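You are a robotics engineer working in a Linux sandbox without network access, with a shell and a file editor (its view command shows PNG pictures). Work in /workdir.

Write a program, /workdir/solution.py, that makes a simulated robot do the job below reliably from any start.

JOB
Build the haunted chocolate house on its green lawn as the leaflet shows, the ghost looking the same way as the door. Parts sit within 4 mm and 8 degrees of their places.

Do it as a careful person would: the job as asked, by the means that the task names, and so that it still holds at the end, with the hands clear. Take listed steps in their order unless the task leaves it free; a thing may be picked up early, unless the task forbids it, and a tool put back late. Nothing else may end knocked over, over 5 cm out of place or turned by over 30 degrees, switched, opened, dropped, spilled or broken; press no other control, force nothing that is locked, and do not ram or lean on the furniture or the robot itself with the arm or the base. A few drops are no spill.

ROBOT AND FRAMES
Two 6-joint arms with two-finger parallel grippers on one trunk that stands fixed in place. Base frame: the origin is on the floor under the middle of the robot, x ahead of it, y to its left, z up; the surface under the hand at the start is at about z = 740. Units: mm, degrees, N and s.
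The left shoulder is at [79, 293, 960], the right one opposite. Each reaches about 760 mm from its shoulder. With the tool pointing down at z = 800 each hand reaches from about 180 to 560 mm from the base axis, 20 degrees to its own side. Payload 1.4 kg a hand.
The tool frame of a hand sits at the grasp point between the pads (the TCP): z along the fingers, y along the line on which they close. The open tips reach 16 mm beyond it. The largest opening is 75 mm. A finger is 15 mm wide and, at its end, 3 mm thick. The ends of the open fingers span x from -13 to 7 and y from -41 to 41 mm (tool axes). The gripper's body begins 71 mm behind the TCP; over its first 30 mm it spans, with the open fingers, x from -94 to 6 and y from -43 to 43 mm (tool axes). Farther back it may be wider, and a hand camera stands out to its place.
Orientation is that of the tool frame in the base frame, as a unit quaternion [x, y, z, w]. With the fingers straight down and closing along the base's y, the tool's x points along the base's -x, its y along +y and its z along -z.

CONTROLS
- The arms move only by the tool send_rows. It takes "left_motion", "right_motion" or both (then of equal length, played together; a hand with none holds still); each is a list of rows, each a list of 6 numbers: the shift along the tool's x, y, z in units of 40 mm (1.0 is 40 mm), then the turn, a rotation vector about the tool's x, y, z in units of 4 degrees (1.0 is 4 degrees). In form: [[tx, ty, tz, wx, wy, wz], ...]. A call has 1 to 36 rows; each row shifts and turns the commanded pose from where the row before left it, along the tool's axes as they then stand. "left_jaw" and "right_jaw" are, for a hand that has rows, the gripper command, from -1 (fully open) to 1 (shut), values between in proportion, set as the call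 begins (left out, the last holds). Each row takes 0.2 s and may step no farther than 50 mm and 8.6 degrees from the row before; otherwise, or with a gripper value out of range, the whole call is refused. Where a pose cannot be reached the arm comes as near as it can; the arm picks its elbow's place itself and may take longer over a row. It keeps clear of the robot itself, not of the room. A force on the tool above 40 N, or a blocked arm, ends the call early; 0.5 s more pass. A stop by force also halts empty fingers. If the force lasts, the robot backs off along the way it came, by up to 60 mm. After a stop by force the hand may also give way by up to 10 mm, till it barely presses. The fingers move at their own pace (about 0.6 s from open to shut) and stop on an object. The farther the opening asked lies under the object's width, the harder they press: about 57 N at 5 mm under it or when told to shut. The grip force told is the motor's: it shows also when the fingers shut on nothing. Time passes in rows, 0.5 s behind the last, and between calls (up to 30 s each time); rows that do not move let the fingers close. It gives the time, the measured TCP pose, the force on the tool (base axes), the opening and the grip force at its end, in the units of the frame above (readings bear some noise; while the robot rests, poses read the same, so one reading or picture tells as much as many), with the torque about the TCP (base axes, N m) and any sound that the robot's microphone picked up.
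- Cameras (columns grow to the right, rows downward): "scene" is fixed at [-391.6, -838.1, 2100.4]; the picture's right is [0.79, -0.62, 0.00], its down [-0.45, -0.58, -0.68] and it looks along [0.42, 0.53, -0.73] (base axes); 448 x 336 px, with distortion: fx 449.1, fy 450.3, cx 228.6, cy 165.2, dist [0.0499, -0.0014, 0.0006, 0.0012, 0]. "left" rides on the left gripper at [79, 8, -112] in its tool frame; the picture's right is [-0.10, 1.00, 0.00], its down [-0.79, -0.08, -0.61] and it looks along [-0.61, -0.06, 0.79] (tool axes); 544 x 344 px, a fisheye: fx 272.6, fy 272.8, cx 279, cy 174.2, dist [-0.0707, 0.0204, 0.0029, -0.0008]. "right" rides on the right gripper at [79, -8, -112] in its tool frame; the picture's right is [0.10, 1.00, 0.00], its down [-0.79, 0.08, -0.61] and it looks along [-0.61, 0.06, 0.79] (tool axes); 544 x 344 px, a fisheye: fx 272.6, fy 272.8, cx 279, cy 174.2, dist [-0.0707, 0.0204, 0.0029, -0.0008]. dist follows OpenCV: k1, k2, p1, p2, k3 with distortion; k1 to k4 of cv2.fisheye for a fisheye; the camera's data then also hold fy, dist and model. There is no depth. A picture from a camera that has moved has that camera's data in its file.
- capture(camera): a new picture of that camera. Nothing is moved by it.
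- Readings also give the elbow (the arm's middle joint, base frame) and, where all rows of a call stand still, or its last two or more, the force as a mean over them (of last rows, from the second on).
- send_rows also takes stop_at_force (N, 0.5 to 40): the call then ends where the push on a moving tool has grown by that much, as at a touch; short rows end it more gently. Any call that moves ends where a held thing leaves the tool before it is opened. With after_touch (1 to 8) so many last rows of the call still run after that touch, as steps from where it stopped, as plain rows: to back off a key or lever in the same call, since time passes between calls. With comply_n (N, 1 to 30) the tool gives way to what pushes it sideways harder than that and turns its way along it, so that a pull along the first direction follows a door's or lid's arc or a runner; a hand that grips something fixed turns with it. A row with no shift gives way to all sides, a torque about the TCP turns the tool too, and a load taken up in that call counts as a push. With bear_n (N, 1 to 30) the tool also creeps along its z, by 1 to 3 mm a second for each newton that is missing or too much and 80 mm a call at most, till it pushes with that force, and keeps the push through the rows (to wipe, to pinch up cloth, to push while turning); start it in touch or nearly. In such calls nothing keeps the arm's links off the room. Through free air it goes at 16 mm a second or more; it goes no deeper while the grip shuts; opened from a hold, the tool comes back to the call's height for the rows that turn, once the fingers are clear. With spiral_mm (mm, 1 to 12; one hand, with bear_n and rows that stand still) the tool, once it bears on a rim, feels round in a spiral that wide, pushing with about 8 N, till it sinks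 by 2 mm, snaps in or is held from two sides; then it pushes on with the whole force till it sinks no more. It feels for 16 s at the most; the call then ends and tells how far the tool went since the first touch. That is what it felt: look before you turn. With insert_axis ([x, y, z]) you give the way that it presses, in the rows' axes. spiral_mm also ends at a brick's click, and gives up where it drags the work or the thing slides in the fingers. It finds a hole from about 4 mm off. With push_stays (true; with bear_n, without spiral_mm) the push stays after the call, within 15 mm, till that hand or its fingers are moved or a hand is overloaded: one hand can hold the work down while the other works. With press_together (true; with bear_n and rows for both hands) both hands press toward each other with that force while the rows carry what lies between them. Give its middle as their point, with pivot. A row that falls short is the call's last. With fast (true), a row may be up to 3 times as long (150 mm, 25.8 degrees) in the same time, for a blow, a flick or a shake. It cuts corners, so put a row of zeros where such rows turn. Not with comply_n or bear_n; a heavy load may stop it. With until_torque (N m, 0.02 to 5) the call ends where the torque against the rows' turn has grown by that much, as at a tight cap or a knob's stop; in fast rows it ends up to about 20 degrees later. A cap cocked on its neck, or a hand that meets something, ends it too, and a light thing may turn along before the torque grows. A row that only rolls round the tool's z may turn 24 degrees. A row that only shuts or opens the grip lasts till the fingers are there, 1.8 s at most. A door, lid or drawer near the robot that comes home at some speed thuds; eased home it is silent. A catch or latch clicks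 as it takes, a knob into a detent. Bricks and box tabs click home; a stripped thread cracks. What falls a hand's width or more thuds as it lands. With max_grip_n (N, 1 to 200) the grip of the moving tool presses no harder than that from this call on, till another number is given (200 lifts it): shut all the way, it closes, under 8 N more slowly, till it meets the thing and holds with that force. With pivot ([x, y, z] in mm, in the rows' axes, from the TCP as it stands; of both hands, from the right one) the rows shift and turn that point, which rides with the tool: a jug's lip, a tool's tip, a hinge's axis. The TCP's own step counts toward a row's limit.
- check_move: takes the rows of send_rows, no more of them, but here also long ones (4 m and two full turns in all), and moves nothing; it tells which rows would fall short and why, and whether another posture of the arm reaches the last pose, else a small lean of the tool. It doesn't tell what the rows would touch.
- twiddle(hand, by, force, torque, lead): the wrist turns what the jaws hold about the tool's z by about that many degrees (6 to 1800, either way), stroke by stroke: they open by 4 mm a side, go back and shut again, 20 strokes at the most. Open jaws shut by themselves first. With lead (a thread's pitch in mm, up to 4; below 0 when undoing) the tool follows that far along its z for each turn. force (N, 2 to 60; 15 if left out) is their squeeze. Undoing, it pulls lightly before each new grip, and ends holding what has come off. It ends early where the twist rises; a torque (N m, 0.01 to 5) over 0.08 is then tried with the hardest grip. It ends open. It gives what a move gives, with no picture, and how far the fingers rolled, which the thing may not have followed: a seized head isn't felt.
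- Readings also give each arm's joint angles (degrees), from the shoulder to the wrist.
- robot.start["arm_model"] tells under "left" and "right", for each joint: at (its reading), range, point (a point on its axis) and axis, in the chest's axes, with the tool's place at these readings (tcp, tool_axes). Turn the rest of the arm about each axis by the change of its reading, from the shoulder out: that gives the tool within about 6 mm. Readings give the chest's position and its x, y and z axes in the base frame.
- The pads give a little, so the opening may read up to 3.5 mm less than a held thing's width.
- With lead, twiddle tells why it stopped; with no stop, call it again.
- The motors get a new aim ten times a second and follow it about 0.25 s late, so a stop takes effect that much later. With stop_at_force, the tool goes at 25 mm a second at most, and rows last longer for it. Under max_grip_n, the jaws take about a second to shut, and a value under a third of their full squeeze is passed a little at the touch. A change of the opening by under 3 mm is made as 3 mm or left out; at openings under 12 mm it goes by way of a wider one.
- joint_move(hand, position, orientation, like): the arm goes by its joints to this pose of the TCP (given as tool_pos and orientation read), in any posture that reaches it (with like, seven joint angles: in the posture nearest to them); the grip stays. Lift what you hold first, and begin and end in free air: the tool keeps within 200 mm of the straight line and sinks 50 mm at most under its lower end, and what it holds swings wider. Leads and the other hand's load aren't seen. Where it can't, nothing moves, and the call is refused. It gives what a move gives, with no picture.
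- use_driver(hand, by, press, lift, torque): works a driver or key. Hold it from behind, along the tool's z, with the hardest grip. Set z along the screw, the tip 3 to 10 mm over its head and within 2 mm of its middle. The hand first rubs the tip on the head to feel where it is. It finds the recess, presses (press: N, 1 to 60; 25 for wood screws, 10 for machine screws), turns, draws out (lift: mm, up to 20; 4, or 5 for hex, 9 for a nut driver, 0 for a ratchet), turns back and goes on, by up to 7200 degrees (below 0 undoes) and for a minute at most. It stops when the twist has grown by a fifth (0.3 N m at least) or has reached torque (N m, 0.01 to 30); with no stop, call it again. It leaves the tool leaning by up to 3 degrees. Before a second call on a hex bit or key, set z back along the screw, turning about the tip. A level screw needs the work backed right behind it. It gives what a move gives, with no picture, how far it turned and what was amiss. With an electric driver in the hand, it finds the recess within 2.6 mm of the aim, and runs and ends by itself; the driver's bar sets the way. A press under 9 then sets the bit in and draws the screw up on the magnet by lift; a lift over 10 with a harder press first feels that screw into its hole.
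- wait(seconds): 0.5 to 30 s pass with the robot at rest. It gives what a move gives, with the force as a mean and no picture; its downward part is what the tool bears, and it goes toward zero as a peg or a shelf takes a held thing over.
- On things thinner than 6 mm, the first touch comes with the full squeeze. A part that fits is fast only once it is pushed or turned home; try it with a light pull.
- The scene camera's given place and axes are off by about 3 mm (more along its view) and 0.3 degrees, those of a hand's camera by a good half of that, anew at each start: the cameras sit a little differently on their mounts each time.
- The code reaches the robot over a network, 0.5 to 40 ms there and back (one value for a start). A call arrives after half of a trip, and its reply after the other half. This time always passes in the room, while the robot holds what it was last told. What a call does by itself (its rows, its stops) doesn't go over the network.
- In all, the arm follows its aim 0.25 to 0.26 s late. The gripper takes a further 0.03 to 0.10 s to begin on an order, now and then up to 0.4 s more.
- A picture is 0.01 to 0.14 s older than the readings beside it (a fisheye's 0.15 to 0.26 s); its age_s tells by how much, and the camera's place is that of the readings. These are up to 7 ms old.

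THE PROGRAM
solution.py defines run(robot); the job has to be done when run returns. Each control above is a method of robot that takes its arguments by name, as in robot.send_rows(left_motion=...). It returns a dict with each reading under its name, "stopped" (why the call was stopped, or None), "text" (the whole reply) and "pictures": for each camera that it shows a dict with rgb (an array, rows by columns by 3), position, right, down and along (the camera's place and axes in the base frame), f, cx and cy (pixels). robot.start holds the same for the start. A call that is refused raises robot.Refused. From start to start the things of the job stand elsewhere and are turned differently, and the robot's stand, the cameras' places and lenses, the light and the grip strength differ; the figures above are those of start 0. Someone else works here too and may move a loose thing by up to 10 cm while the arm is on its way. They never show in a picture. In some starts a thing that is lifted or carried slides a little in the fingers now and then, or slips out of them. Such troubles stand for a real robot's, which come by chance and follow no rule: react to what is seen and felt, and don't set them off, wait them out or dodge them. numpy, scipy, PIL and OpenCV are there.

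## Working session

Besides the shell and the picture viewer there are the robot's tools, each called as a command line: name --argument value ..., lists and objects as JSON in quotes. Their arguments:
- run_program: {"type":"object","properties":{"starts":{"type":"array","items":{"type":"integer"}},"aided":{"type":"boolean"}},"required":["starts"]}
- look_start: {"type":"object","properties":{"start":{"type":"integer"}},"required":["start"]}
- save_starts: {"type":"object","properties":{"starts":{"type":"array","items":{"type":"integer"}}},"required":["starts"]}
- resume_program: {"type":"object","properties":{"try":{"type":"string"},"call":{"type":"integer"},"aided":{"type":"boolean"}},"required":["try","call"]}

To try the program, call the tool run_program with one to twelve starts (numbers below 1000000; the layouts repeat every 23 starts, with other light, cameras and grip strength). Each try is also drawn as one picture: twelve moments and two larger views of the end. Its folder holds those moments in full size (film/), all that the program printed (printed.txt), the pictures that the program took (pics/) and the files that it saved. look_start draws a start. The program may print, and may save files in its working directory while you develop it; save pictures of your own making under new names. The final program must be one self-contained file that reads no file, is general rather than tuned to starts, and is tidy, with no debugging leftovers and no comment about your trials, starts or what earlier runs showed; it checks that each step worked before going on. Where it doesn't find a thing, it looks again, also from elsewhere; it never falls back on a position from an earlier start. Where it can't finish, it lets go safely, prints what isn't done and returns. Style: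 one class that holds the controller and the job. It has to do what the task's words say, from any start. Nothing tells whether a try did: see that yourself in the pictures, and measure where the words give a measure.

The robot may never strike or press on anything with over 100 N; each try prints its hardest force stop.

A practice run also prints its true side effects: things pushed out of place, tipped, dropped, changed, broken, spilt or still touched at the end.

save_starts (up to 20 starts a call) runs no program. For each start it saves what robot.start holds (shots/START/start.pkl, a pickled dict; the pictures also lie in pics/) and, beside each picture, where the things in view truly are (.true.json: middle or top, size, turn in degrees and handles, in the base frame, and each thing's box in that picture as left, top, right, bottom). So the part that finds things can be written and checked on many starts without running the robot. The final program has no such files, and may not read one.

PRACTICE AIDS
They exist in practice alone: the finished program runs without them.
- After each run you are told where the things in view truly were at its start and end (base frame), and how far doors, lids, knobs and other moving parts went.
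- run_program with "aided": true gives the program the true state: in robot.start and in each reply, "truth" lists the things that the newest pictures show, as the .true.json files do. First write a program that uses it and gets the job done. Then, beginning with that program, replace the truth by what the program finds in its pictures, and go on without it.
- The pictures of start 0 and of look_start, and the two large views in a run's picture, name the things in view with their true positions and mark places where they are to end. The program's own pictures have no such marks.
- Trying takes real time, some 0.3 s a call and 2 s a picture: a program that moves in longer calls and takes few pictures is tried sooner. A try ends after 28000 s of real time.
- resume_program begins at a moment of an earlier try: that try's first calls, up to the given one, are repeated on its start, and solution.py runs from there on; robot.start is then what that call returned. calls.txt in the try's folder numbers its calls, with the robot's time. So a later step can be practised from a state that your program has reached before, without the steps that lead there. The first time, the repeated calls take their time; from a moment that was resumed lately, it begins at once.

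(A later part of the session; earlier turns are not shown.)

```bash
cd /workdir && cat > lg.sh <<'E'
#!/bin/bash
# condensed log
for r in "$@"; do echo "== $r"; awk '/play . (2[89]|3[0-9]) / && ins {print; next} /INSERT|SET DOWN/{ins=1} /PLACED/{ins=0} /to seat/{if(ins)print; next} /  play |  look |in hand|seek|INSERT|SET DOWN|   truth/{next} {print}' runs/$r/printed.txt | uniq | cut -c1-150; done
E
chmod +x lg.sh; ./lg.sh 016_start19; grep -h "in hand" runs/016_start*/printed.txt | awk '{print}' | cut -c1-70 | paste - - - | head -50
```

```text
== 016_start19
[18 29.6] TAKE side wall left lean 0 [ 0.  0. 54.] w 8 gap 32.0 cost 3.2
[30 59.6]     to seat [-0.4 -2.5 16.5  0.2  5.2 -0.2]
[32 61.0]     to seat [-2.5 -0.5 14.8  0.3  5.6 -0.1]
[33 68.2]   play l 31 gap 7.2 lag [ 0.1 -0.3  0.5] [0.3 0.3 0.1] F [-0.3, 0.4, -0.1] 
[34 68.2]     to seat [ 0.1  0.7 -0.9 -0.3  0.4 -0.1]
[38 72.4] PLACED side wall [-0.1  0.1 -0.1 -0.5 -0.3 -0.2] True
[38 72.4] TAKE side wall left lean -16 [ 0.  0. 54.] w 8 gap 24.0 cost 3.7
[50 94.3]     to seat [-2.4 -0.7 18.   0.3  5.6  0.2]
[51 101.5]   play l 31 gap 7.2 lag [-0.7 -0.3  0.6] [0.4 0.2 0. ] F [0.7, -0.9, 3.0] 
[52 101.5]     to seat [ 0.5  0.6 -0.8 -0.5  0.3  0. ]
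[56 105.7] PLACED side wall [-0.2  0.1 -0.5 -0.1  0.5 -0.5] True
[56 105.7] TAKE moon gable left lean -16 [ 0.  0. 88.] w 8 gap 32.0 cost 3.8
[68 125.8]     to seat [-1.9  0.1 16.6 -0.1  3.3  0.1]
[69 133.0]   play l 31 gap 7.4 lag [-0.5  0.6  2.4] [-0.4  0.1  0.2] F [0.7, 0.0, 3.7] 
[70 133.0]     to seat [0.8 0.2 1.1 0.5 0.4 0.1]
[74 137.1] PLACED moon gable [ 0.3 -0.2  0.3 -0.  -0.1 -0.2] True
[74 137.1] TAKE door gable left lean 0 [ 0.  0. 88.] w 8 gap 32.0 cost 3.6
[86 157.4]     to seat [ 2.8 -0.9 15.5  0.1  3.1 -0.2]
[88 158.8]     to seat [ 0.7 -1.6 14.3 -0.1  3.3 -0.2]
[89 166.1]   play l 31 gap 7.4 lag [-0.1  1.   1.1] [ 0.   0.  -0.3] F [1.1, -1.7, 4.2] 
[90 166.1]     to seat [-0.2  0.3  1.   0.2  0.6  0.2]
[94 170.3] PLACED door gable [-0.  -0.1 -0.  -0.1  0.3 -0. ] True
[94 170.3] TAKE roof right lean -32 [ 0.  0. 81.] w 19 gap 43.0 cost 4.3
[107 197.3]     to seat [-3.1 -2.   7.7  0.4  0.5  0. ]
[112 203.1] PLACED roof [ 0.  -1.6  0.4 -0.4 -0.1 -0.6] True
[112 203.1] TAKE tower right lean -16 [  0.   0. 100.] w 40 gap 64.0 cost 3.4
[124 225.1]     to seat [-0.7 -1.2 15.1 -6.4 -1.6 -0.1]
[125 232.3]   play r 31 gap 38.3 lag [-1.1  0.1  2.6] [-0.3 -0.2  0.1] F [0.8, 0.6, 3.7] 
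[126 232.3]     to seat [-0.3 -0.9  1.1 -0.  -0.5  0.1]
[130 237.4] PLACED tower [-0.  -0.   0.   0.   0.1  0.1] True
[130 237.4] TAKE spire right lean -16 [ 0.  0. 22.] w 46 gap 70.0 cost 4.0
[142 259.4]     to seat [-2.   7.3 19.6 10.5  3.  -0. ]
[144 261.1]     to seat [ 0.2 -2.6 10.   9.7  2.8  0. ]
[145 268.4]   play r 31 gap 44.2 lag [0.1 0.1 2.3] [-0.1 -0.2  0. ] F [-2.1, -1.0, -0.7] 
[146 268.4]     to seat [ 0.8  1.5  0.3 -0.1  0.2 -0.1]
[150 272.4] PLACED spire [ 0.5  0.1  0.1  0.2  0.  -0.1] True
[150 272.4] TAKE tombstone left lean -40 [ 0.  0. 47.] w 8 gap 32.0 cost 7.0
[163 300.6]     to seat [-4.   2.4 20.5  1.  17.4 -0.1]
[165 302.5]     to seat [-2.6 -1.5 17.  -0.4 10.3  0.1]
[166 309.7]   play l 31 gap 6.9 lag [-0.8  0.4  1.7] [ 0.3  0.  -0.2] F [-3.4, 4.3, 12.0] 
[167 309.7]     to seat [-1.5  1.   2.4  0.2 -0.1 -0.1]
[171 314.5] PLACED tombstone [-0.3  0.5  0.3 -0.7 -0.5  0.1] True
[171 314.5] TAKE tombstone left lean -24 [ 0.  0. 38.] w 8 gap 32.0 cost 4.3
[183 331.9]     to seat [  2.9  -0.1  19.7  -0.1 -10.3   0.3]
[185 333.2]     to seat [  3.9  -0.3  16.6   0.3 -11.4   0.1]
[186 340.3]   play l 31 gap 7.2 lag [-0.2 -0.   0.6] [ 0.2 -0.5 -0. ] F [0.6, -0.7, -0.6] 
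[187 340.3]     to seat [ 1.5 -0.3 -0.1 -0.1 -0.3  0. ]
[191 344.2] PLACED tombstone [ 0.2 -0.2  0.2  0.   0.2 -0. ] True
[191 344.2] TAKE pumpkin left lean 24 [ 0.  0. 31.] w 39.5 gap 55.5 cost 5.4
[203 362.1]     to seat [-0.1 -0.6 15.9  9.6 -5.6 -0.2]
[204 369.1]   play l 31 gap 38.0 lag [1.  0.7 2.4] [-0.   0.6 -0.2] F [-0.5, -0.4, 0.0] 
[205 369.1]     to seat [-0.  -1.5 -0.1  0.6 -0.5  0.1]
[209 373.2] PLACED pumpkin [-0.2 -0.2  0.1  1.6 -0.3  0.2] True
[214 384.5] TAKE ghost right lean -8 [ 0.  0. 33.] w 31 gap 55.0 cost 3.5
[226 406.2]     to seat [ 1.3 -3.6 17.8 -9.5 -2.7  0. ]
[228 407.5]     to seat [ 1.1 -2.1 14.9 -9.7 -2.8 -0.1]
[229 414.5]   play r 31 gap 29.5 lag [-1.5  0.7  3.1] [-0.1 -0.4 -0.1] F [-1.1, -0.7, 3.8] 
[230 414.5]     to seat [-0.4  0.2  1.1 -0.4 -0.3 -0.2]
[234 419.1] PLACED ghost [-0.1 -0.   0.   0.3  0.  -0.1] True
real 610 s, cpu 77 s
[28 57.2]     in hand [ 1.  -0.7  0.4  0.2  0.4 -0. ] sd [0.2 0.4 0.5 	[30 59.6]     in hand [ 1.1 -0.7  0.3  0.2  0.3 -0.1] sd [0.2 0.4 0.4 	[32 61.0]     in hand [ 1.1 -0.7  0.3  0.1  0.4 -0.1] sd [0.2 0.3 0.3 
[34 68.2]     in hand [ 1.1 -0.7  0.3  0.1  0.3 -0.1] sd [0.3 0.3 0.3 	[48 92.0]     in hand [ 1.9 -0.6  1.4 -0.3 -0.1 -0.3] sd [0.4 0.5 0.9 	[50 94.3]     in hand [ 2.  -0.6  1.3 -0.3 -0.1 -0.3] sd [0.2 0.4 0.3 
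[52 101.5]     in hand [ 1.9 -0.5  1.4 -0.3 -0.1 -0.4] sd [0.2 0.4 0.2	[66 123.5]     in hand [ 1.7 -0.6 -0.6 -0.2 -0.4 -0. ] sd [0.2 0.6 0.3	[68 125.8]     in hand [ 1.8 -0.7 -0.7 -0.2 -0.4 -0. ] sd [0.3 0.6 0.2
[70 133.0]     in hand [ 1.8 -0.7 -0.7 -0.2 -0.4 -0. ] sd [0.4 0.6 0.2	[84 154.8]     in hand [ 1.6 -0.7 -0.5 -0.5 -0.1 -0.1] sd [0.2 0.5 0.4	[86 157.4]     in hand [ 1.6 -0.7 -0.5 -0.6 -0.1 -0.1] sd [0.4 0.4 0.3
[88 158.8]     in hand [ 1.6 -0.7 -0.5 -0.5 -0.2 -0.1] sd [0.4 0.4 0.3	[90 166.1]     in hand [ 1.6 -0.7 -0.5 -0.6 -0.1 -0.1] sd [0.5 0.4 0.4	[105 194.8]     in hand [ 0.  -1.1  0.3  0.3  0.4  0.3] sd [0.1 0.2 0.
[107 197.3]     in hand [-0.  -0.9  0.5  0.4  0.1  0.2] sd [0.1 0.3 0.	[122 222.7]     in hand [-0.2  0.  -1.7  0.3 -0.4 -0.3] sd [0.2 0.2 0.	[124 225.1]     in hand [-0.  -0.2 -1.7  0.2 -0.6 -0.2] sd [0.2 0.3 0.
[126 232.3]     in hand [-0.1 -0.3 -1.6  0.1 -0.6 -0.1] sd [0.2 0.7 0.	[140 256.8]     in hand [ 1.7 -1.  -0.1 -0.4  0.1  0.2] sd [0.2 0.4 0.	[142 259.4]     in hand [ 1.6 -0.9  0.2 -0.4 -0.   0.3] sd [0.2 0.4 0.
[144 261.1]     in hand [ 1.6 -1.   0.2 -0.4 -0.1  0.3] sd [0.2 0.4 0.	[146 268.4]     in hand [ 1.5 -1.   0.3 -0.5 -0.1  0.4] sd [0.2 0.4 0.	[161 298.1]     in hand [ 1.1 -1.5  1.2  0.1 -2.9 -0.1] sd [0.8 0.7 1.
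[163 300.6]     in hand [ 5.3 -0.8 -3.8  0.9 -9.4 -0.8] sd [0.5 0.3 0.	[165 302.5]     in hand [ 5.4 -0.7 -3.8  0.9 -8.6 -0.9] sd [0.5 0.3 0.	[167 309.7]     in hand [ 5.3 -0.7 -3.8  0.9 -8.6 -0.9] sd [0.6 0.3 0.
[181 329.7]     in hand [ 0.7 -0.8  1.8  0.2 -0.1 -0. ] sd [0.7 0.3 0.	[183 331.9]     in hand [ 1.6 -0.8  1.6  0.2  0.4 -0. ] sd [0.6 0.3 0.	[185 333.2]     in hand [ 1.2 -0.8  1.6  0.2  0.1 -0. ] sd [0.7 0.3 0.
[187 340.3]     in hand [ 1.2 -0.8  1.6  0.2  0.1 -0. ] sd [0.8 0.3 0.	[201 359.9]     in hand [-4.9 -0.5  0.5  0.  -0.1  0.3] sd [0.4 0.4 0.	[203 362.1]     in hand [-4.9 -0.5  0.5  0.  -0.1  0.3] sd [0.5 0.5 0.
[205 369.1]     in hand [-4.9 -0.5  0.5  0.  -0.1  0.3] sd [0.5 0.6 0.	[224 404.0]     in hand [-0.3 -0.9  1.   0.5  0.2 -0. ] sd [0.2 0.3 0.	[226 406.2]     in hand [-0.4 -1.   0.8  0.3  0.2 -0. ] sd [0.2 0.3 0.
[228 407.5]     in hand [-0.4 -1.   0.7  0.3  0.1  0. ] sd [0.2 0.3 0.	[230 414.5]     in hand [-0.4 -1.   0.8  0.3  0.1  0. ] sd [0.2 0.3 0.	[28 57.0]     in hand [ 6.  -2.2  0.8 -1.8  4.1  0.9] sd [1.2 0.7 4.2 
[30 59.4]     in hand [ 7.4 -1.8 -3.8 -1.7  3.3  0.9] sd [0.6 0.5 0.6 	[32 61.0]     in hand [ 7.4 -1.9 -3.8 -1.8  3.2  0.9] sd [0.7 0.4 0.5 	[34 68.2]     in hand [ 1.5 -2.9  2.4 -0.9  3.5  0. ] sd [0.4 0.5 0.4 
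[38 73.6]     in hand [ 1.4 -3.   2.7 -0.3  3.2 -0. ] sd [0.2 0.3 0.3 	[40 75.9]     in hand [ 1.4 -3.1  2.6 -0.1  3.1 -0.1] sd [0.2 0.3 0.3 	[42 77.2]     in hand [ 1.4 -3.1  2.7 -0.1  3.1 -0.1] sd [0.2 0.2 0.3 
[44 84.4]     in hand [ 1.4 -3.1  2.7 -0.1  3.1 -0.1] sd [0.2 0.2 0.3 	[58 107.6]     in hand [ 0.8 -2.9  1.1 -0.3  0.1 -0.3] sd [0.4 0.4 1. 	[60 110.1]     in hand [ 0.8 -3.   1.1 -0.3  0.1 -0.3] sd [0.2 0.4 0.2
[62 117.2]     in hand [ 0.8 -3.   1.1 -0.3  0.2 -0.3] sd [0.2 0.4 0.2	[76 139.0]     in hand [ 3.8 -2.8 -0.  -0.4 -0.4 -0.4] sd [4.3 1.4 1.1	[78 141.2]     in hand [ 3.8 -2.9 -0.3 -0.3 -0.3 -0.3] sd [4.3 1.4 1. 
[80 142.6]     in hand [ 3.9 -2.9 -0.3 -0.2 -0.1 -0.2] sd [4.2 1.4 1. 	[82 149.7]     in hand [ 3.9 -2.9 -0.3 -0.2 -0.1 -0.2] sd [4.2 1.4 1. 	[96 171.4]     in hand [ 1.2 -3.   5.1 -0.1 -1.5  0.1] sd [0.2 0.7 0.3
[98 173.8]     in hand [ 1.8 -2.9  5.2 -0.2 -2.1 -0.1] sd [0.3 0.7 0.3	[100 175.2]     in hand [ 2.  -2.9  5.3 -0.2 -2.4 -0.1] sd [0.3 0.6 0.	[102 182.3]     in hand [ 2.  -2.9  5.4 -0.2 -2.4 -0.1] sd [0.3 0.6 0.
[117 210.4]     in hand [ 0.8 -1.8  0.1  0.2  0.2  0.3] sd [0.1 0.2 0.	[119 212.7]     in hand [ 1.  -1.9  0.2  0.2 -0.   0.4] sd [0.1 0.2 0.	[134 238.3]     in hand [ 0.6 -0.9 -1.   0.4 -0.  -0.2] sd [0.2 0.2 0.
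[136 240.6]     in hand [ 0.7 -1.1 -1.   0.3  0.  -0.1] sd [0.2 0.3 0.	[138 242.0]     in hand [ 0.8 -1.1 -1.1  0.3 -0.1 -0.1] sd [0.2 0.3 0.	[140 249.2]     in hand [ 0.8 -1.2 -1.   0.3 -0.2 -0. ] sd [0.2 0.7 0.
[154 272.8]     in hand [ 0.2 -1.5  0.2  0.3 -0.8  0.1] sd [0.3 0.4 0.	[156 275.2]     in hand [ 0.5 -1.5  0.1  0.3 -0.9  0.1] sd [0.2 0.4 0.	[158 276.6]     in hand [ 0.6 -1.6  0.1  0.4 -1.   0.1] sd [0.2 0.4 0.
[160 283.8]     in hand [ 0.6 -1.5  0.2  0.4 -1.1  0. ] sd [0.2 0.4 0.	[175 313.0]     in hand [-0.5 -3.  -0.7  0.1  0.   0.1] sd [1.3 0.5 0.	[177 315.5]     in hand [-0.4 -3.2  0.1 -0.1  0.   0.3] sd [0.8 0.3 0.
[179 316.8]     in hand [ 8.8 -3.2  3.2 -0.1 -6.7  0.8] sd [2.4 0.5 2.	[181 323.9]     in hand [ 9.7 -3.2  1.3 -0.1 -7.4  1.1] sd [2.  0.4 1.	[28 56.8]     in hand [-2.1  0.2 -0.   0.2  0.7 -0.1] sd [0.2 0.5 0.5 
[30 59.2]     in hand [-2.2  0.2  0.1  0.2  0.7 -0.2] sd [0.2 0.4 0.3 	[32 60.6]     in hand [-2.3  0.2  0.2  0.2  0.7 -0.2] sd [0.2 0.4 0.3 	[34 67.8]     in hand [-2.3  0.2  0.2  0.2  0.8 -0.1] sd [0.3 0.3 0.3 
[48 90.9]     in hand [-2.1  0.1 -0.   0.1 -0.6  0.1] sd [0.4 0.5 0.9 	[50 93.4]     in hand [-2.4 -0.1  0.6  0.1 -0.5  0.3] sd [0.2 0.4 0.3 	[52 100.6]     in hand [-2.5 -0.2  0.7  0.2 -0.5  0.4] sd [0.2 0.4 0.2
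[66 122.5]     in hand [-1.1  0.2 -0.5  0.  -0.5 -0.1] sd [0.2 0.6 0.3	[68 124.7]     in hand [-1.1  0.2 -0.4  0.1 -0.4 -0. ] sd [0.2 0.5 0.2	[70 126.1]     in hand [-1.1  0.2 -0.4  0.1 -0.4 -0. ] sd [0.2 0.5 0.2
[72 133.2]     in hand [-1.1  0.2 -0.4  0.1 -0.5 -0. ] sd [0.2 0.5 0.2	[76 138.2]     in hand [-1.1  0.1 -0.3  0.1 -0.5  0. ] sd [0.2 0.4 0.2	[78 140.3]     in hand [-1.1  0.1 -0.3  0.1 -0.4  0. ] sd [0.2 0.4 0.2
[80 141.7]     in hand [-1.1  0.1 -0.3  0.1 -0.4  0. ] sd [0.2 0.4 0.2	[82 148.9]     in hand [-1.1  0.1 -0.3  0.1 -0.5  0. ] sd [0.3 0.4 0.2	[96 170.5]     in hand [-0.   0.2  6.3 -0.1 -1.7  0.1] sd [0.2 0.4 0.4
[98 172.9]     in hand [ 0.   0.2  6.3 -0.1 -1.7  0. ] sd [0.2 0.3 0.3	[100 180.1]     in hand [-0.   0.2  6.3 -0.1 -1.7  0. ] sd [0.4 0.3 0.	[115 208.6]     in hand [ 0.2  0.6  0.7 -0.1  0.3  0.4] sd [0.1 0.2 0.
[117 210.8]     in hand [ 0.1  0.8  1.  -0.1  0.   0.3] sd [0.1 0.2 0.	[132 236.4]     in hand [ 0.   1.1 -0.4  0.7  0.1 -0.2] sd [0.2 0.2 0.	[134 239.0]     in hand [ 0.   1.1 -0.3  0.7  0.  -0.1] sd [0.2 0.3 0.
[136 240.6]     in hand [-0.   1.1 -0.3  0.7  0.1 -0.1] sd [0.2 0.3 0.	[138 247.9]     in hand [-0.   1.1 -0.3  0.8  0.1 -0.2] sd [0.2 0.7 0.	[152 271.8]     in hand [-0.4  0.9 -1.4  0.2 -0.7  0.1] sd [0.3 0.5 0.
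[154 274.2]     in hand [-0.2  0.9 -1.2  0.3 -0.8  0. ] sd [0.2 0.4 0.	[156 275.6]     in hand [-0.1  0.9 -1.1  0.4 -0.9  0. ] sd [0.2 0.4 0.	[158 282.8]     in hand [-0.   1.  -1.2  0.3 -1.1  0. ] sd [0.2 0.4 0.
[173 311.9]     in hand [-0.7  0.1 -0.4  0.2 -0.2  0.2] sd [0.7 0.5 0.	[175 314.4]     in hand [-0.6 -0.1 -0.9 -0.3 -0.2  0.4] sd [0.6 0.3 0.	[177 315.7]     in hand [-0.5 -0.1 -1.1 -0.4 -0.1  0.4] sd [0.6 0.3 0.
[179 322.9]     in hand [-0.6 -0.9 -3.8  0.2  2.1 -0.5] sd [0.9 0.4 0.		
```

View /workdir/runs/016_start19/film.png

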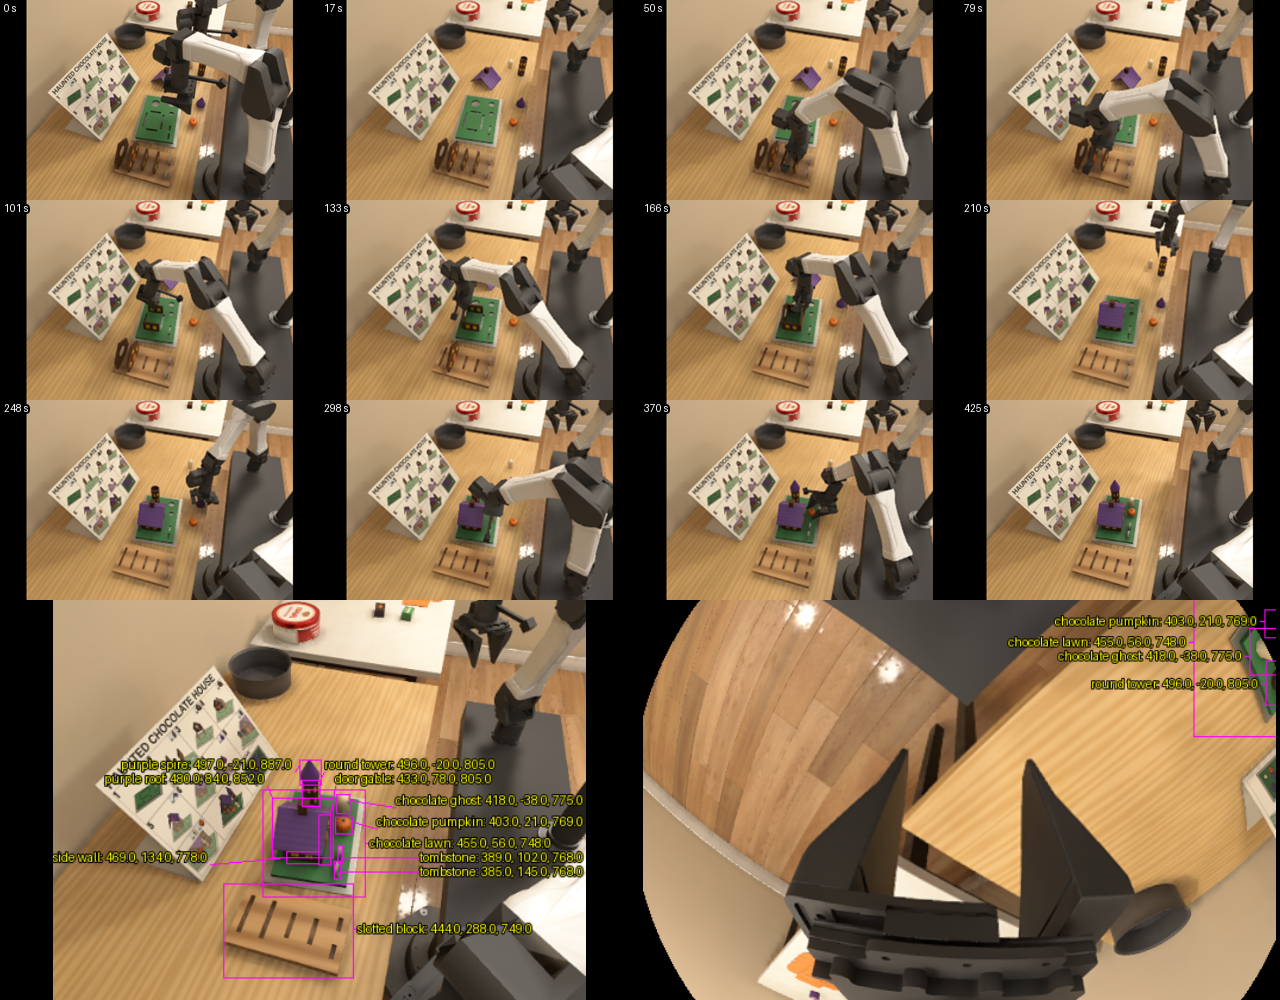

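```bash
cd /workdir && cat > mo.py <<'E'
# montage of overlays: python3 mo.py x0 y0 x1 y1 cols RUN:n,n ...   (coordinates in picture pixels)
import sys,cv2,numpy as np
x0,y0,x1,y1,c=map(int,sys.argv[1:6]);ims=[]
for spec in sys.argv[6:]:
    run,ns=spec.split(':')
    for n in ns.split(','):
        im=cv2.imread('runs/%s/ov%03d.jpg'%(run,int(n)))[2*y0:2*y1,2*x0:2*x1].copy();cv2.putText(im,run[-3:]+' '+n,(3,16),0,.6,(255,255,255),2);ims.append(im)
ims+=[ims[0]*0]*(-len(ims)%c)
cv2.imwrite('/tmp/m.png',np.vstack([np.hstack(ims[k:k+c]) for k in range(0,len(ims),c)]))
E
python3 mo.py 200 20 360 260 6 016_start42:28,30,34,76,96,179 016_start65:96,177,179 016_start19:161,163,167
```

```text
(no output)
```

View /tmp/m.png

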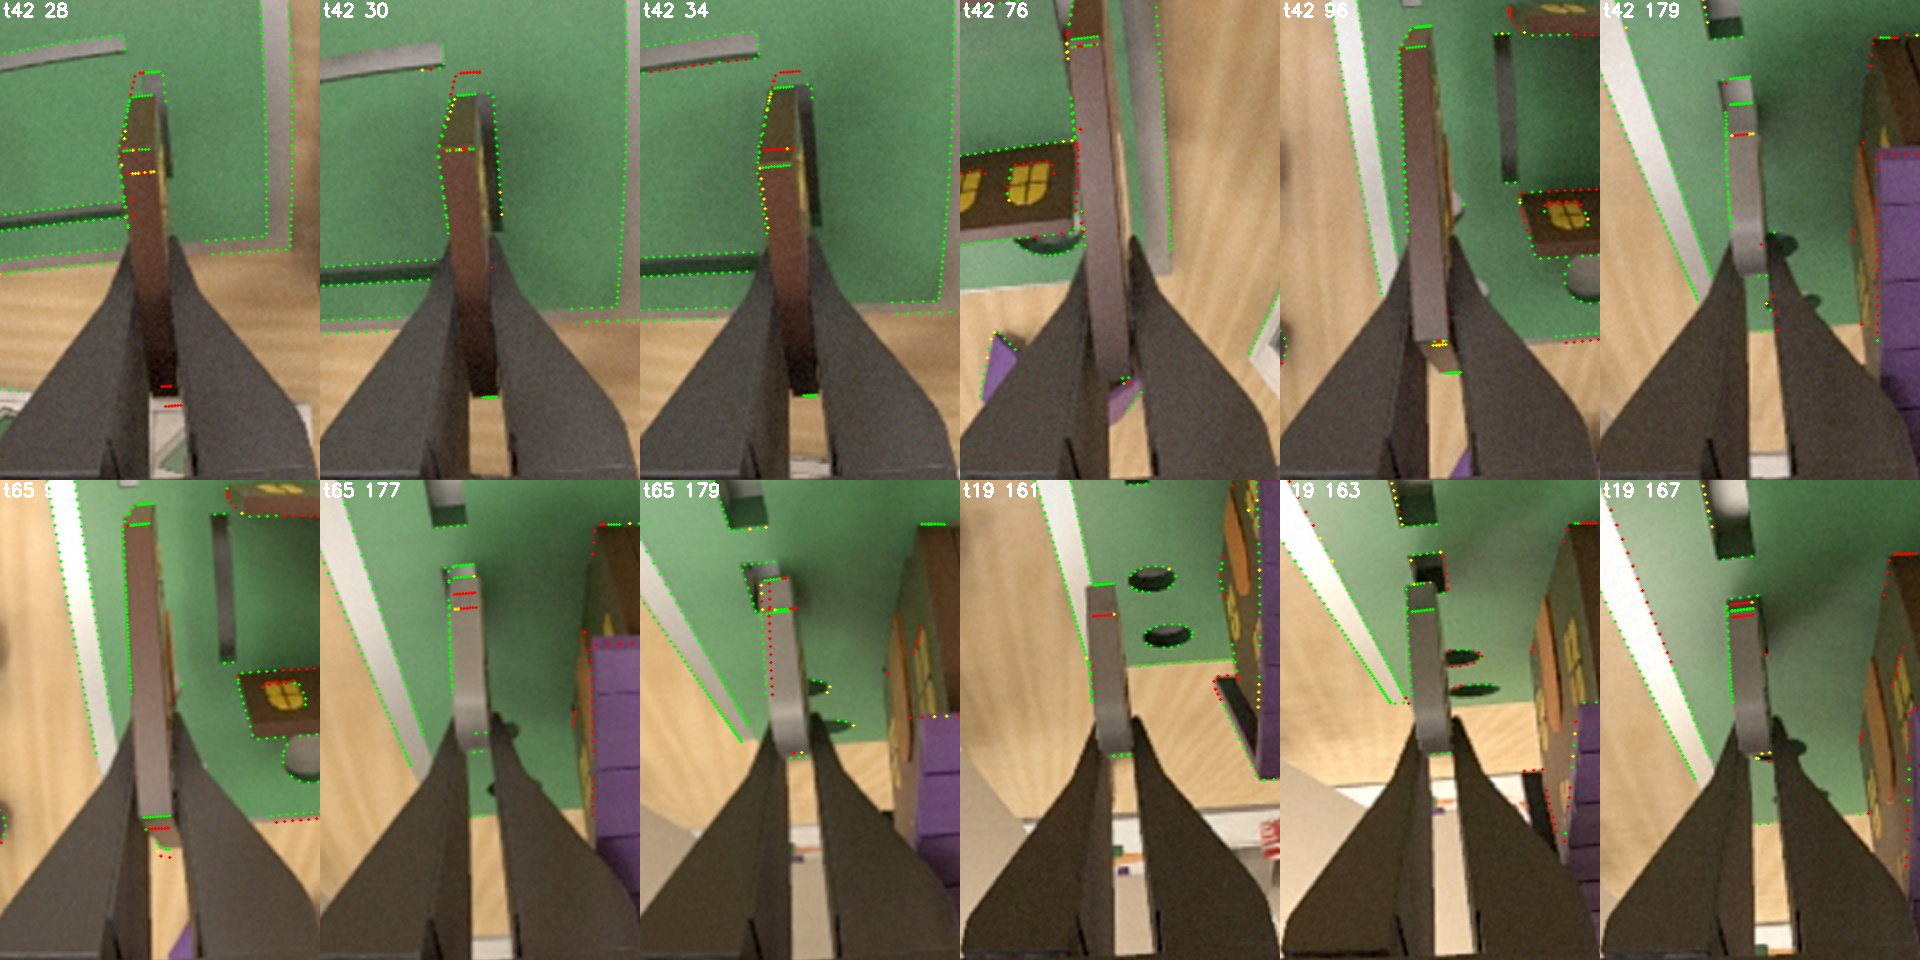

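```bash
cd /workdir && cat > ih.py <<'E'
# in-hand truth: true centre of the held thing in the tool frame (via estimated lawn) against the nominal grasp
exec(open('lk.py').read().split("if __name__")[0])
for run in sys.argv[1:]:
  log={c[0]:c for c in pickle.load(open(f'runs/{run}/calls.pkl','rb'))};print('==',run)
  for f in sorted(glob.glob(f'runs/{run}/ov*.jpg')):
    n=int(f[-7:-4]);S=pickle.load(open(f'runs/{run}/ck{n-1:03d}_look.pkl','rb'))
    if not any(a.held for a in S['arms'].values()): continue
    b,arm=load(run,n);th=arm.held
    if th is None or th.kind in TRAYS: continue
    view=Builder.look(b,arm);T=log[n][3]['truth'];lawn=[t for t in T if 'lawn' in t['name']]
    if not lawn: continue
    L=shift(*lawn[0]['centre'][:2],TABLE)@turn(Z,lawn[0]['yaw']);W=L@np.linalg.inv(b.place(b.lawn))
    est=W@b.place(th);nom=W@b.place(arm.tool)@np.linalg.inv(arm.grasp.pose);mid=th.shape.middle*[0,0,1]
    c=[t for t in T if th.kind in t['name']]
    if not c: continue
    t=min(c,key=lambda t:length(apply(est,mid)[0]-t['centre']));R_=(W@b.place(arm.tool))[:3,:3]
    z=apply(est,th.shape.corners)[:,2]
    print(n,th.kind[:5],'true-nominal',(t['centre']-apply(nom,mid)[0])@R_,'true-est',(t['centre']-apply(est,mid)[0])@R_,'est',as_step(th.pose@arm.grasp.pose),'dz',np.array(t['foot_top_z'])-[z.min(),z.max()])
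E
export OMP_NUM_THREADS=1 OPENBLAS_NUM_THREADS=1; python3 ih.py 016_start42 > /tmp/a.txt & python3 ih.py 016_start65 > /tmp/b.txt; wait;  python3 ih.py 016_start19; cat /tmp/a.txt /tmp/b.txt
```

```text
== 016_start19
28 side  true-nominal [ 3.  -1.2  0.2] true-est [ 1.8 -0.5 -0.2] est [ 1.  -0.7  0.4  0.2  0.4 -0. ] dz [0.3 1.1]
30 side  true-nominal [ 2.  -1.2 -0.2] true-est [ 0.8 -0.5 -0.6] est [ 1.1 -0.7  0.3  0.2  0.3 -0.1] dz [-0.2  0.5]
32 side  true-nominal [ 3.  -0.9  0.1] true-est [ 1.7 -0.1 -0.2] est [ 1.1 -0.7  0.3  0.1  0.4 -0.1] dz [-0.2  1. ]
34 side  true-nominal [ 2.5 -1.3 -0.6] true-est [ 1.3 -0.6 -0.9] est [ 1.1 -0.7  0.3  0.1  0.3 -0.1] dz [1.1 0.6]
48 side  true-nominal [ 2.6 -0.3  1. ] true-est [ 0.7  0.2 -0.4] est [ 1.9 -0.6  1.4 -0.3 -0.1 -0.3] dz [0.3 1.2]
50 side  true-nominal [ 2.2 -1.1  0.1] true-est [ 0.2 -0.6 -1.2] est [ 2.  -0.6  1.3 -0.3 -0.1 -0.3] dz [-0.4  0.8]
52 side  true-nominal [ 2.9 -0.8  0.2] true-est [ 1.  -0.3 -1.1] est [ 1.9 -0.5  1.4 -0.3 -0.1 -0.4] dz [1.  0.6]
66 moon  true-nominal [ 2.4 -1.9  0.2] true-est [ 0.8 -1.3  0.7] est [ 1.7 -0.6 -0.6 -0.2 -0.4 -0. ] dz [-0.9 -0.9]
68 moon  true-nominal [ 1.8 -1.  -0.1] true-est [ 0.1 -0.4  0.5] est [ 1.8 -0.7 -0.7 -0.2 -0.4 -0. ] dz [-2.3  2.6]
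70 moon  true-nominal [ 1.8 -1.4  0.5] true-est [ 0.1 -0.8  1.1] est [ 1.8 -0.7 -0.7 -0.2 -0.4 -0. ] dz [-0.8 -0.1]
84 door  true-nominal [ 1.4 -0.8  1. ] true-est [-0.1 -0.4  1.6] est [ 1.6 -0.7 -0.5 -0.5 -0.1 -0.1] dz [-1.5 -0.6]
86 door  true-nominal [ 0.9 -1.6 -0.2] true-est [-0.7 -1.2  0.4] est [ 1.6 -0.7 -0.5 -0.6 -0.1 -0.1] dz [-1.3  2.7]
88 door  true-nominal [ 1.9  0.2 -1.3] true-est [ 0.3  0.6 -0.8] est [ 1.6 -0.7 -0.5 -0.5 -0.2 -0.1] dz [0.  3.9]
90 door  true-nominal [ 1.1 -1.1  0.5] true-est [-0.4 -0.7  1. ] est [ 1.6 -0.7 -0.5 -0.6 -0.1 -0.1] dz [-0.6 -0. ]
105 roof true-nominal [-0.8 -4.5  2.9] true-est [-1.  -3.3  2.7] est [ 0.  -1.1  0.3  0.3  0.4  0.3] dz [-1.8 -1.8]
107 roof true-nominal [-0.7 -0.8 -0.4] true-est [-0.7  0.3 -0.8] est [-0.  -0.9  0.5  0.4  0.1  0.2] dz [1.  3.1]
122 tower true-nominal [-2.8 -2.3  0.4] true-est [-2.4 -2.1  2. ] est [-0.2  0.  -1.7  0.3 -0.4 -0.3] dz [-0.9 -1.6]
124 tower true-nominal [-1.9 -1.2 -0.3] true-est [-1.4 -0.9  1.3] est [-0.  -0.2 -1.7  0.2 -0.6 -0.2] dz [-0.8 -0.6]
126 tower true-nominal [-1.3 -1.7 -0.1] true-est [-0.8 -1.3  1.3] est [-0.1 -0.3 -1.6  0.1 -0.6 -0.1] dz [-0.9 -0.3]
140 spire true-nominal [ 5.3 -1.6  4.8] true-est [ 3.5 -0.6  4.9] est [ 1.7 -1.  -0.1 -0.4  0.1  0.2] dz [-7.1 -4.9]
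142 spire true-nominal [ 7.3 -1.6  3.2] true-est [ 5.7 -0.5  3. ] est [ 1.6 -0.9  0.2 -0.4 -0.   0.3] dz [-9.   0.8]
144 spire true-nominal [ 0.1 -1.2  0.7] true-est [-1.5 -0.1  0.5] est [ 1.6 -1.   0.2 -0.4 -0.1  0.3] dz [-3.7  5.1]
146 spire true-nominal [ 1.  -1.8  0. ] true-est [-0.4 -0.7 -0.3] est [ 1.5 -1.   0.3 -0.5 -0.1  0.4] dz [-0.3  0.1]
161 tombs true-nominal [ 1.8 -1.5 -0.2] true-est [ 1.7  0.  -2.2] est [ 1.1 -1.5  1.2  0.1 -2.9 -0.1] dz [1.1 0.6]
163 tombs true-nominal [ 1.1 -0.9  0.2] true-est [-0.8  0.5  1.7] est [ 5.3 -0.8 -3.8  0.9 -9.4 -0.8] dz [-0.6  1.8]
165 tombs true-nominal [ 0.7 -1.3 -0.6] true-est [-1.7 -0.   1. ] est [ 5.4 -0.7 -3.8  0.9 -8.6 -0.9] dz [1.4 0.7]
167 tombs true-nominal [ 1.  -1.4 -0.4] true-est [-1.3 -0.1  1.3] est [ 5.3 -0.7 -3.8  0.9 -8.6 -0.9] dz [-3.4  1.6]
181 tombs true-nominal [ 2.6 -0.7 -0.5] true-est [ 1.9  0.2 -2.4] est [ 0.7 -0.8  1.8  0.2 -0.1 -0. ] dz [1.6 2.4]
183 tombs true-nominal [ 1.9 -0.8  0.6] true-est [ 0.2 -0.  -1. ] est [ 1.6 -0.8  1.6  0.2  0.4 -0. ] dz [0.7 4. ]
185 tombs true-nominal [ 1.8 -0.5  0.1] true-est [ 0.6  0.3 -1.5] est [ 1.2 -0.8  1.6  0.2  0.1 -0. ] dz [1.  4.3]
187 tombs true-nominal [ 1.8 -0.9  0.1] true-est [ 0.7 -0.1 -1.5] est [ 1.2 -0.8  1.6  0.2  0.1 -0. ] dz [1.2 1.1]
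201 pumpk true-nominal [-3.4  0.6 -0.8] true-est [ 1.5  1.1 -1.3] est [-4.9 -0.5  0.5  0.  -0.1  0.3] dz [1.9 1.8]
203 pumpk true-nominal [-3.7 -0.  -0.5] true-est [ 1.3  0.5 -1. ] est [-4.9 -0.5  0.5  0.  -0.1  0.3] dz [-0.7  6.5]
205 pumpk true-nominal [-3.3  1.1 -1. ] true-est [ 1.7  1.7 -1.5] est [-4.9 -0.5  0.5  0.  -0.1  0.3] dz [1.3 2.1]
224 ghost true-nominal [ 0.9 -2.2  2.1] true-est [ 1.1 -1.2  1.1] est [-0.3 -0.9  1.   0.5  0.2 -0. ] dz [-1.1 -1.2]
226 ghost true-nominal [ 1.5 -2.3  1.6] true-est [ 1.9 -1.2  0.8] est [-0.4 -1.   0.8  0.3  0.2 -0. ] dz [-2.4  2.1]
228 ghost true-nominal [ 1.9 -2.   1.5] true-est [ 2.3 -1.   0.8] est [-0.4 -1.   0.7  0.3  0.1  0. ] dz [-2.4  2. ]
230 ghost true-nominal [ 1.  -1.8  1.7] true-est [ 1.4 -0.7  0.9] est [-0.4 -1.   0.8  0.3  0.1  0. ] dz [-1.  -1.1]
== 016_start42
28 side  true-nominal [ 2.2 -2.8  2.7] true-est [-5.3 -1.2  2. ] est [ 6.  -2.2  0.8 -1.8  4.1  0.9] dz [-3.2 -2.4]
30 side  true-nominal [ 2.8 -3.6  3.4] true-est [-5.9 -2.4  7.3] est [ 7.4 -1.8 -3.8 -1.7  3.3  0.9] dz [-6.3 -8.3]
32 side  true-nominal [ 2.1 -3.1  3.2] true-est [-6.5 -1.9  7.1] est [ 7.4 -1.9 -3.8 -1.8  3.2  0.9] dz [-5.  -9.4]
34 side  true-nominal [ 4.3 -2.8  1.2] true-est [ 1.5 -0.2 -1.2] est [ 1.5 -2.9  2.4 -0.9  3.5  0. ] dz [0.5 0.7]
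38 side  true-nominal [ 3.7 -3.4  1.9] true-est [ 1.1 -0.5 -0.7] est [ 1.4 -3.   2.7 -0.3  3.2 -0. ] dz [1.  0.3]
40 side  true-nominal [ 5.5 -3.3  3.8] true-est [ 2.9 -0.3  1.2] est [ 1.4 -3.1  2.6 -0.1  3.1 -0.1] dz [-1.9 -1.1]
42 side  true-nominal [ 4.  -3.6  2. ] true-est [ 1.4 -0.6 -0.7] est [ 1.4 -3.1  2.7 -0.1  3.1 -0.1] dz [0.1 0.4]
44 side  true-nominal [ 4.  -3.8  1.5] true-est [ 1.4 -0.8 -1.1] est [ 1.4 -3.1  2.7 -0.1  3.1 -0.1] dz [1.3 0.7]
58 side  true-nominal [ 1.2 -2.6  0. ] true-est [ 0.3  0.3 -1.1] est [ 0.8 -2.9  1.1 -0.3  0.1 -0.3] dz [1.  0.8]
60 side  true-nominal [ 1.3 -3.3 -0.1] true-est [ 0.4 -0.4 -1.2] est [ 0.8 -3.   1.1 -0.3  0.1 -0.3] dz [0.4 0.9]
62 side  true-nominal [ 2.  -3.  -0.4] true-est [ 1.1 -0.1 -1.4] est [ 0.8 -3.   1.1 -0.3  0.2 -0.3] dz [1.3 0.8]
76 moon  true-nominal [ 4.3 -4.8  0.2] true-est [ 0.7 -2.1  0.1] est [ 3.8 -2.8 -0.  -0.4 -0.4 -0.4] dz [-0.2 -0.3]
78 moon  true-nominal [ 4.1 -3.6  0.1] true-est [ 0.4 -0.9  0.3] est [ 3.8 -2.9 -0.3 -0.3 -0.3 -0.3] dz [-2.   2.7]
80 moon  true-nominal [ 4.3 -3.8  0.2] true-est [ 0.5 -1.   0.5] est [ 3.9 -2.9 -0.3 -0.2 -0.1 -0.2] dz [-1.3  2.5]
82 moon  true-nominal [ 3.7 -4.3  0.4] true-est [-0.1 -1.5  0.7] est [ 3.9 -2.9 -0.3 -0.2 -0.1 -0.2] dz [-0.1  0.4]
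96 door  true-nominal [-0.2 -3.9  6.8] true-est [-0.6 -0.9  1.8] est [ 1.2 -3.   5.1 -0.1 -1.5  0.1] dz [-2.9  0.2]
98 door  true-nominal [ 0.6 -3.1  6.2] true-est [-0.1 -0.3  1. ] est [ 1.8 -2.9  5.2 -0.2 -2.1 -0.1] dz [-1.3  1. ]
100 door  true-nominal [ 0.6 -4.1  6. ] true-est [-0.2 -1.3  0.8] est [ 2.  -2.9  5.3 -0.2 -2.4 -0.1] dz [-1.7  2.3]
102 door  true-nominal [ 0.3 -3.5  5.6] true-est [-0.6 -0.7  0.1] est [ 2.  -2.9  5.4 -0.2 -2.4 -0.1] dz [-0.7 -0.2]
117 roof true-nominal [-0.6 -3.2  2.5] true-est [-1.5 -1.4  2.4] est [ 0.8 -1.8  0.1  0.2  0.2  0.3] dz [-1.3 -0.4]
119 roof true-nominal [ 0.9 -0.7 -1.1] true-est [-0.   1.1 -1.3] est [ 1.  -1.9  0.2  0.2 -0.   0.4] dz [1.2 2.2]
134 tower true-nominal [ 0.6 -2.9  2.1] true-est [ 0.  -1.6  3.1] est [ 0.6 -0.9 -1.   0.4 -0.  -0.2] dz [-2.7 -3.2]
136 tower true-nominal [-1.1 -1.8  0.2] true-est [-1.8 -0.5  1.2] est [ 0.7 -1.1 -1.   0.3  0.  -0.1] dz [-0.7 -0.3]
138 tower true-nominal [-0.4 -1.7  0.4] true-est [-1.1 -0.4  1.4] est [ 0.8 -1.1 -1.1  0.3 -0.1 -0.1] dz [-0.9 -0.9]
140 tower true-nominal [ 0.6 -2.1  0.1] true-est [-0.  -0.7  1.1] est [ 0.8 -1.2 -1.   0.3 -0.2 -0. ] dz [-0.9 -0.2]
154 spire true-nominal [-1.1 -2.1  0.2] true-est [-1.4 -0.6  0.1] est [ 0.2 -1.5  0.2  0.3 -0.8  0.1] dz [-0.1  0.2]
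156 spire true-nominal [-0.1 -2.3  0.2] true-est [-0.7 -0.8  0.2] est [ 0.5 -1.5  0.1  0.3 -0.9  0.1] dz [-3.6  5.2]
158 spire true-nominal [-0.6 -2.3  1. ] true-est [-1.4 -0.8  0.9] est [ 0.6 -1.6  0.1  0.4 -1.   0.1] dz [-2.8  5. ]
160 spire true-nominal [-0.4 -1.9  0.9] true-est [-1.2 -0.4  0.8] est [ 0.6 -1.5  0.2  0.4 -1.1  0. ] dz [0.1 0.5]
175 tombs true-nominal [-0.2 -3.   0.8] true-est [ 0.3 -0.   1.4] est [-0.5 -3.  -0.7  0.1  0.   0.1] dz [-1.3 -0.3]
177 tombs true-nominal [-0.2 -2.9  0.6] true-est [0.2 0.2 0.4] est [-0.4 -3.2  0.1 -0.1  0.   0.3] dz [-1.4  2.9]
179 tombs true-nominal [-0.1 -2.4 -0.2] true-est [-6.6  0.6 -5.1] est [ 8.8 -3.2  3.2 -0.1 -6.7  0.8] dz [ 5.6 10.7]
181 tombs true-nominal [-0.4 -2.6  0.1] true-est [-7.5  0.3 -3.1] est [ 9.7 -3.2  1.3 -0.1 -7.4  1.1] dz [4.9 8.7]
== 016_start65
28 side  true-nominal [-1.   0.4 -0.7] true-est [ 0.8  0.2 -0.7] est [-2.1  0.2 -0.   0.2  0.7 -0.1] dz [0.8 0.5]
30 side  true-nominal [-1.2 -0.3 -0.8] true-est [ 0.8 -0.4 -0.9] est [-2.2  0.2  0.1  0.2  0.7 -0.2] dz [0.2 0.9]
32 side  true-nominal [-0.4  0.2 -0.8] true-est [ 1.5 -0.  -1. ] est [-2.3  0.2  0.2  0.2  0.7 -0.2] dz [0.4 0.8]
34 side  true-nominal [-0.8 -0.6 -0.8] true-est [ 1.2 -0.7 -1. ] est [-2.3  0.2  0.2  0.2  0.8 -0.1] dz [1.2 0.8]
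48 side  true-nominal [-2.4 -0.5 -0.2] true-est [ 0.  -0.6 -0.2] est [-2.1  0.1 -0.   0.1 -0.6  0.1] dz [0.5 0.8]
50 side  true-nominal [-1.5  0.3 -0.3] true-est [ 1.1  0.4 -0.9] est [-2.4 -0.1  0.6  0.1 -0.5  0.3] dz [-0.9  1.4]
52 side  true-nominal [-1.9  0.1 -0.6] true-est [ 0.8  0.3 -1.4] est [-2.5 -0.2  0.7  0.2 -0.5  0.4] dz [1.3 1.9]
66 moon  true-nominal [-0.3 -2.   0.9] true-est [ 1.1 -2.2  1.3] est [-1.1  0.2 -0.5  0.  -0.5 -0.1] dz [-2.5 -1.6]
68 moon  true-nominal [-0.5 -1.2  0. ] true-est [ 0.8 -1.3  0.4] est [-1.1  0.2 -0.4  0.1 -0.4 -0. ] dz [-2.2  3.5]
70 moon  true-nominal [-1.3 -1.  -0.1] true-est [-0.  -1.1  0.3] est [-1.1  0.2 -0.4  0.1 -0.4 -0. ] dz [-1.1  2.8]
72 moon  true-nominal [-1.  -0.5 -0.3] true-est [ 0.4 -0.6 -0. ] est [-1.1  0.2 -0.4  0.1 -0.5 -0. ] dz [ 0.2 -0.1]
76 moon  true-nominal [-0.9 -1.3 -0.4] true-est [ 0.5 -1.4 -0.1] est [-1.1  0.1 -0.3  0.1 -0.5  0. ] dz [-0.7  0. ]
78 moon  true-nominal [-2.2  0.4 -1.5] true-est [-0.9  0.3 -1.2] est [-1.1  0.1 -0.3  0.1 -0.4  0. ] dz [-0.2  5.5]
80 moon  true-nominal [-0.6 -0.6  0.1] true-est [ 0.8 -0.7  0.3] est [-1.1  0.1 -0.3  0.1 -0.4  0. ] dz [-1.2  3.6]
82 moon  true-nominal [-1.  -0.8  0.1] true-est [ 0.3 -0.9  0.4] est [-1.1  0.1 -0.3  0.1 -0.5  0. ] dz [-0.4  0.5]
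96 door  true-nominal [-1.5 -0.3  7.6] true-est [-0.6 -0.5  1.4] est [-0.   0.2  6.3 -0.1 -1.7  0.1] dz [-1.   0.7]
98 door  true-nominal [-1.1 -0.8  7.7] true-est [-0.3 -1.   1.4] est [ 0.   0.2  6.3 -0.1 -1.7  0. ] dz [-2.3  1.6]
100 door  true-nominal [-1.6 -0.5  6.7] true-est [-0.7 -0.8  0.4] est [-0.   0.2  6.3 -0.1 -1.7  0. ] dz [-0.3 -0.4]
115 roof true-nominal [0.2 0.3 2.3] true-est [-0.1 -0.5  1.7] est [ 0.2  0.6  0.7 -0.1  0.3  0.4] dz [-1.2 -0.5]
117 roof true-nominal [-0.4  1.8 -1.4] true-est [-0.5  0.9 -2.4] est [ 0.1  0.8  1.  -0.1  0.   0.3] dz [2.1 3.3]
132 tower true-nominal [8.6 2.  4.7] true-est [8.5 1.5 5.1] est [ 0.   1.1 -0.4  0.7  0.1 -0.2] dz [-7.9 -7.6]
134 tower true-nominal [-9.9 -0.8 -7. ] true-est [-9.9 -1.3 -6.7] est [ 0.   1.1 -0.3  0.7  0.  -0.1] dz [ 9.1 10.9]
136 tower true-nominal [-0.3 -0.2 -0.4] true-est [-0.4 -0.8 -0.1] est [-0.   1.1 -0.3  0.7  0.1 -0.1] dz [-0.8  0.3]
138 tower true-nominal [ 0.5  0.5 -0.1] true-est [ 0.4 -0.1  0.2] est [-0.   1.1 -0.3  0.8  0.1 -0.2] dz [-0.2  0.6]
152 spire true-nominal [-2.   0.1 -0.3] true-est [-1.7 -0.9  1.1] est [-0.4  0.9 -1.4  0.2 -0.7  0.1] dz [-0.8  0.4]
154 spire true-nominal [-0.4 -0.1 -0.5] true-est [-0.3 -1.1  0.8] est [-0.2  0.9 -1.2  0.3 -0.8  0. ] dz [-3.4  5.5]
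156 spire true-nominal [-0.7  0.6 -0.8] true-est [-0.7 -0.4  0.4] est [-0.1  0.9 -1.1  0.4 -0.9  0. ] dz [-3.8  5. ]
158 spire true-nominal [-0.5  0.2 -1.6] true-est [-0.6 -0.8 -0.3] est [-0.   1.  -1.2  0.3 -1.1  0. ] dz [-0.1  0.3]
173 tombs true-nominal [-0.1  0.5 -0.3] true-est [ 0.6  0.5 -0. ] est [-0.7  0.1 -0.4  0.2 -0.2  0.2] dz [-0.4  0.6]
175 tombs true-nominal [-0.6 -0.2 -1.7] true-est [ 0.  -0.3 -0.9] est [-0.6 -0.1 -0.9 -0.3 -0.2  0.4] dz [-0.1  3.1]
177 tombs true-nominal [-0.6 -0.3 -1.6] true-est [-0.1 -0.5 -0.5] est [-0.5 -0.1 -1.1 -0.4 -0.1  0.4] dz [-0.4  2.9]
179 tombs true-nominal [ 1.8 -0.2 -5.4] true-est [ 1.7  0.9 -1. ] est [-0.6 -0.9 -3.8  0.2  2.1 -0.5] dz [-2.3  2.5]
```

```bash
cd /workdir && cat > x3.py <<'E'
def main(b):
    b.resume(CK)
    arm = next(a for a in b.arms.values() if a.held); thing = arm.held; base, seat = b.aim
    b.checkpoint = lambda t: None
    b.see_held = lambda view, thing: None
    say = b.say; b.say = lambda *a: None
    half, depth = FOOT[thing.kind]; lean = np.degrees(np.arcsin(min(DIP / (2 * half), 0.2))); way = turn(Z, WAY)
    def tools(steps):
        return np.array([b.place(base) @ seat @ way @ shift(half + along, across, depth + height) @ turn(X, -roll) @ turn(Y, lean) @ shift(-half) @ way.T @ np.linalg.inv(thing.pose) for along, across, height, roll in steps])
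    def low():
        return apply(between(b.place(base) @ seat @ way, b.place(thing) @ way), np.array([half, 0, 0.]))[0] - [half, 0, depth]
    wag = np.sin(np.arange(1, 19) * np.pi / 3) * np.linspace(1.2, 2.6, 18)
    S = {'A': (0, 0, list(zip(wag, np.linspace(2.5, -4, 18)))),
         'B': (0, 0, list(zip([0, 0, 0, 2, 4, 6, 3, 0, -2, -4, -6, -8, -4, 0, 3, 6, 8, 10, 5, 0], np.r_[1.5, 0, -1, np.linspace(-1.2, -5, 17)]))),
         'C': (6, -2, list(zip([-2, -2, -2, -2, -1, 0, 1.5, 3, 4.5, 6, 7.5, 9, 5, 2], np.r_[1.5, 0, -1, -2, np.linspace(-2.2, -5, 10)])))}
    for e in (0, 1.5, -1.5, 2.5, -2.5, .8, -.8):
        for name, (roll, y0, path) in S.items():
            for k in range(2):
                b.slide(arm, tools([(-2.5, y0 + e, 4, roll)])[0], 0.3); b.look(arm)
                if abs(low()[1] - y0 - e) < 1: break
            before = low()
            lag = b.play(arm, b.joints_for(arm, tools([(-2.5, y + e, z, roll) for y, z in path + path[-1:]])), pressing=True)
            F = b.reply[arm.hand + '_contact_force']
            b.loosen(arm.tool, spread(2, 2, 2, .6, .6, .4)); b.nudged(base); b.look(arm)
            say(name, e, 'before', before, 'after', low(), 'IN' if low()[2] < -2.5 else '--', 'lag', b.read_tool(arm.hand)[:3, :3] @ lag[:3], 'F', F, 'lawn %.2f' % b.lawn.support)
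            b.slide(arm, shift(z=9) @ b.place(arm.tool), 0.3)
E
(echo 'CK="/workdir/runs/016_start65/ck173_insert.pkl"; WAY=180'; cat x3.py) > /tmp/x.py; ls runs/016_start65/*insert*; ./build.sh dev /tmp/x.py
```

```text
runs/016_start65/ck028_insert.pkl
runs/016_start65/ck048_insert.pkl
runs/016_start65/ck066_insert.pkl
runs/016_start65/ck076_insert.pkl
runs/016_start65/ck096_insert.pkl
runs/016_start65/ck132_insert.pkl
runs/016_start65/ck152_insert.pkl
runs/016_start65/ck173_insert.pkl
```

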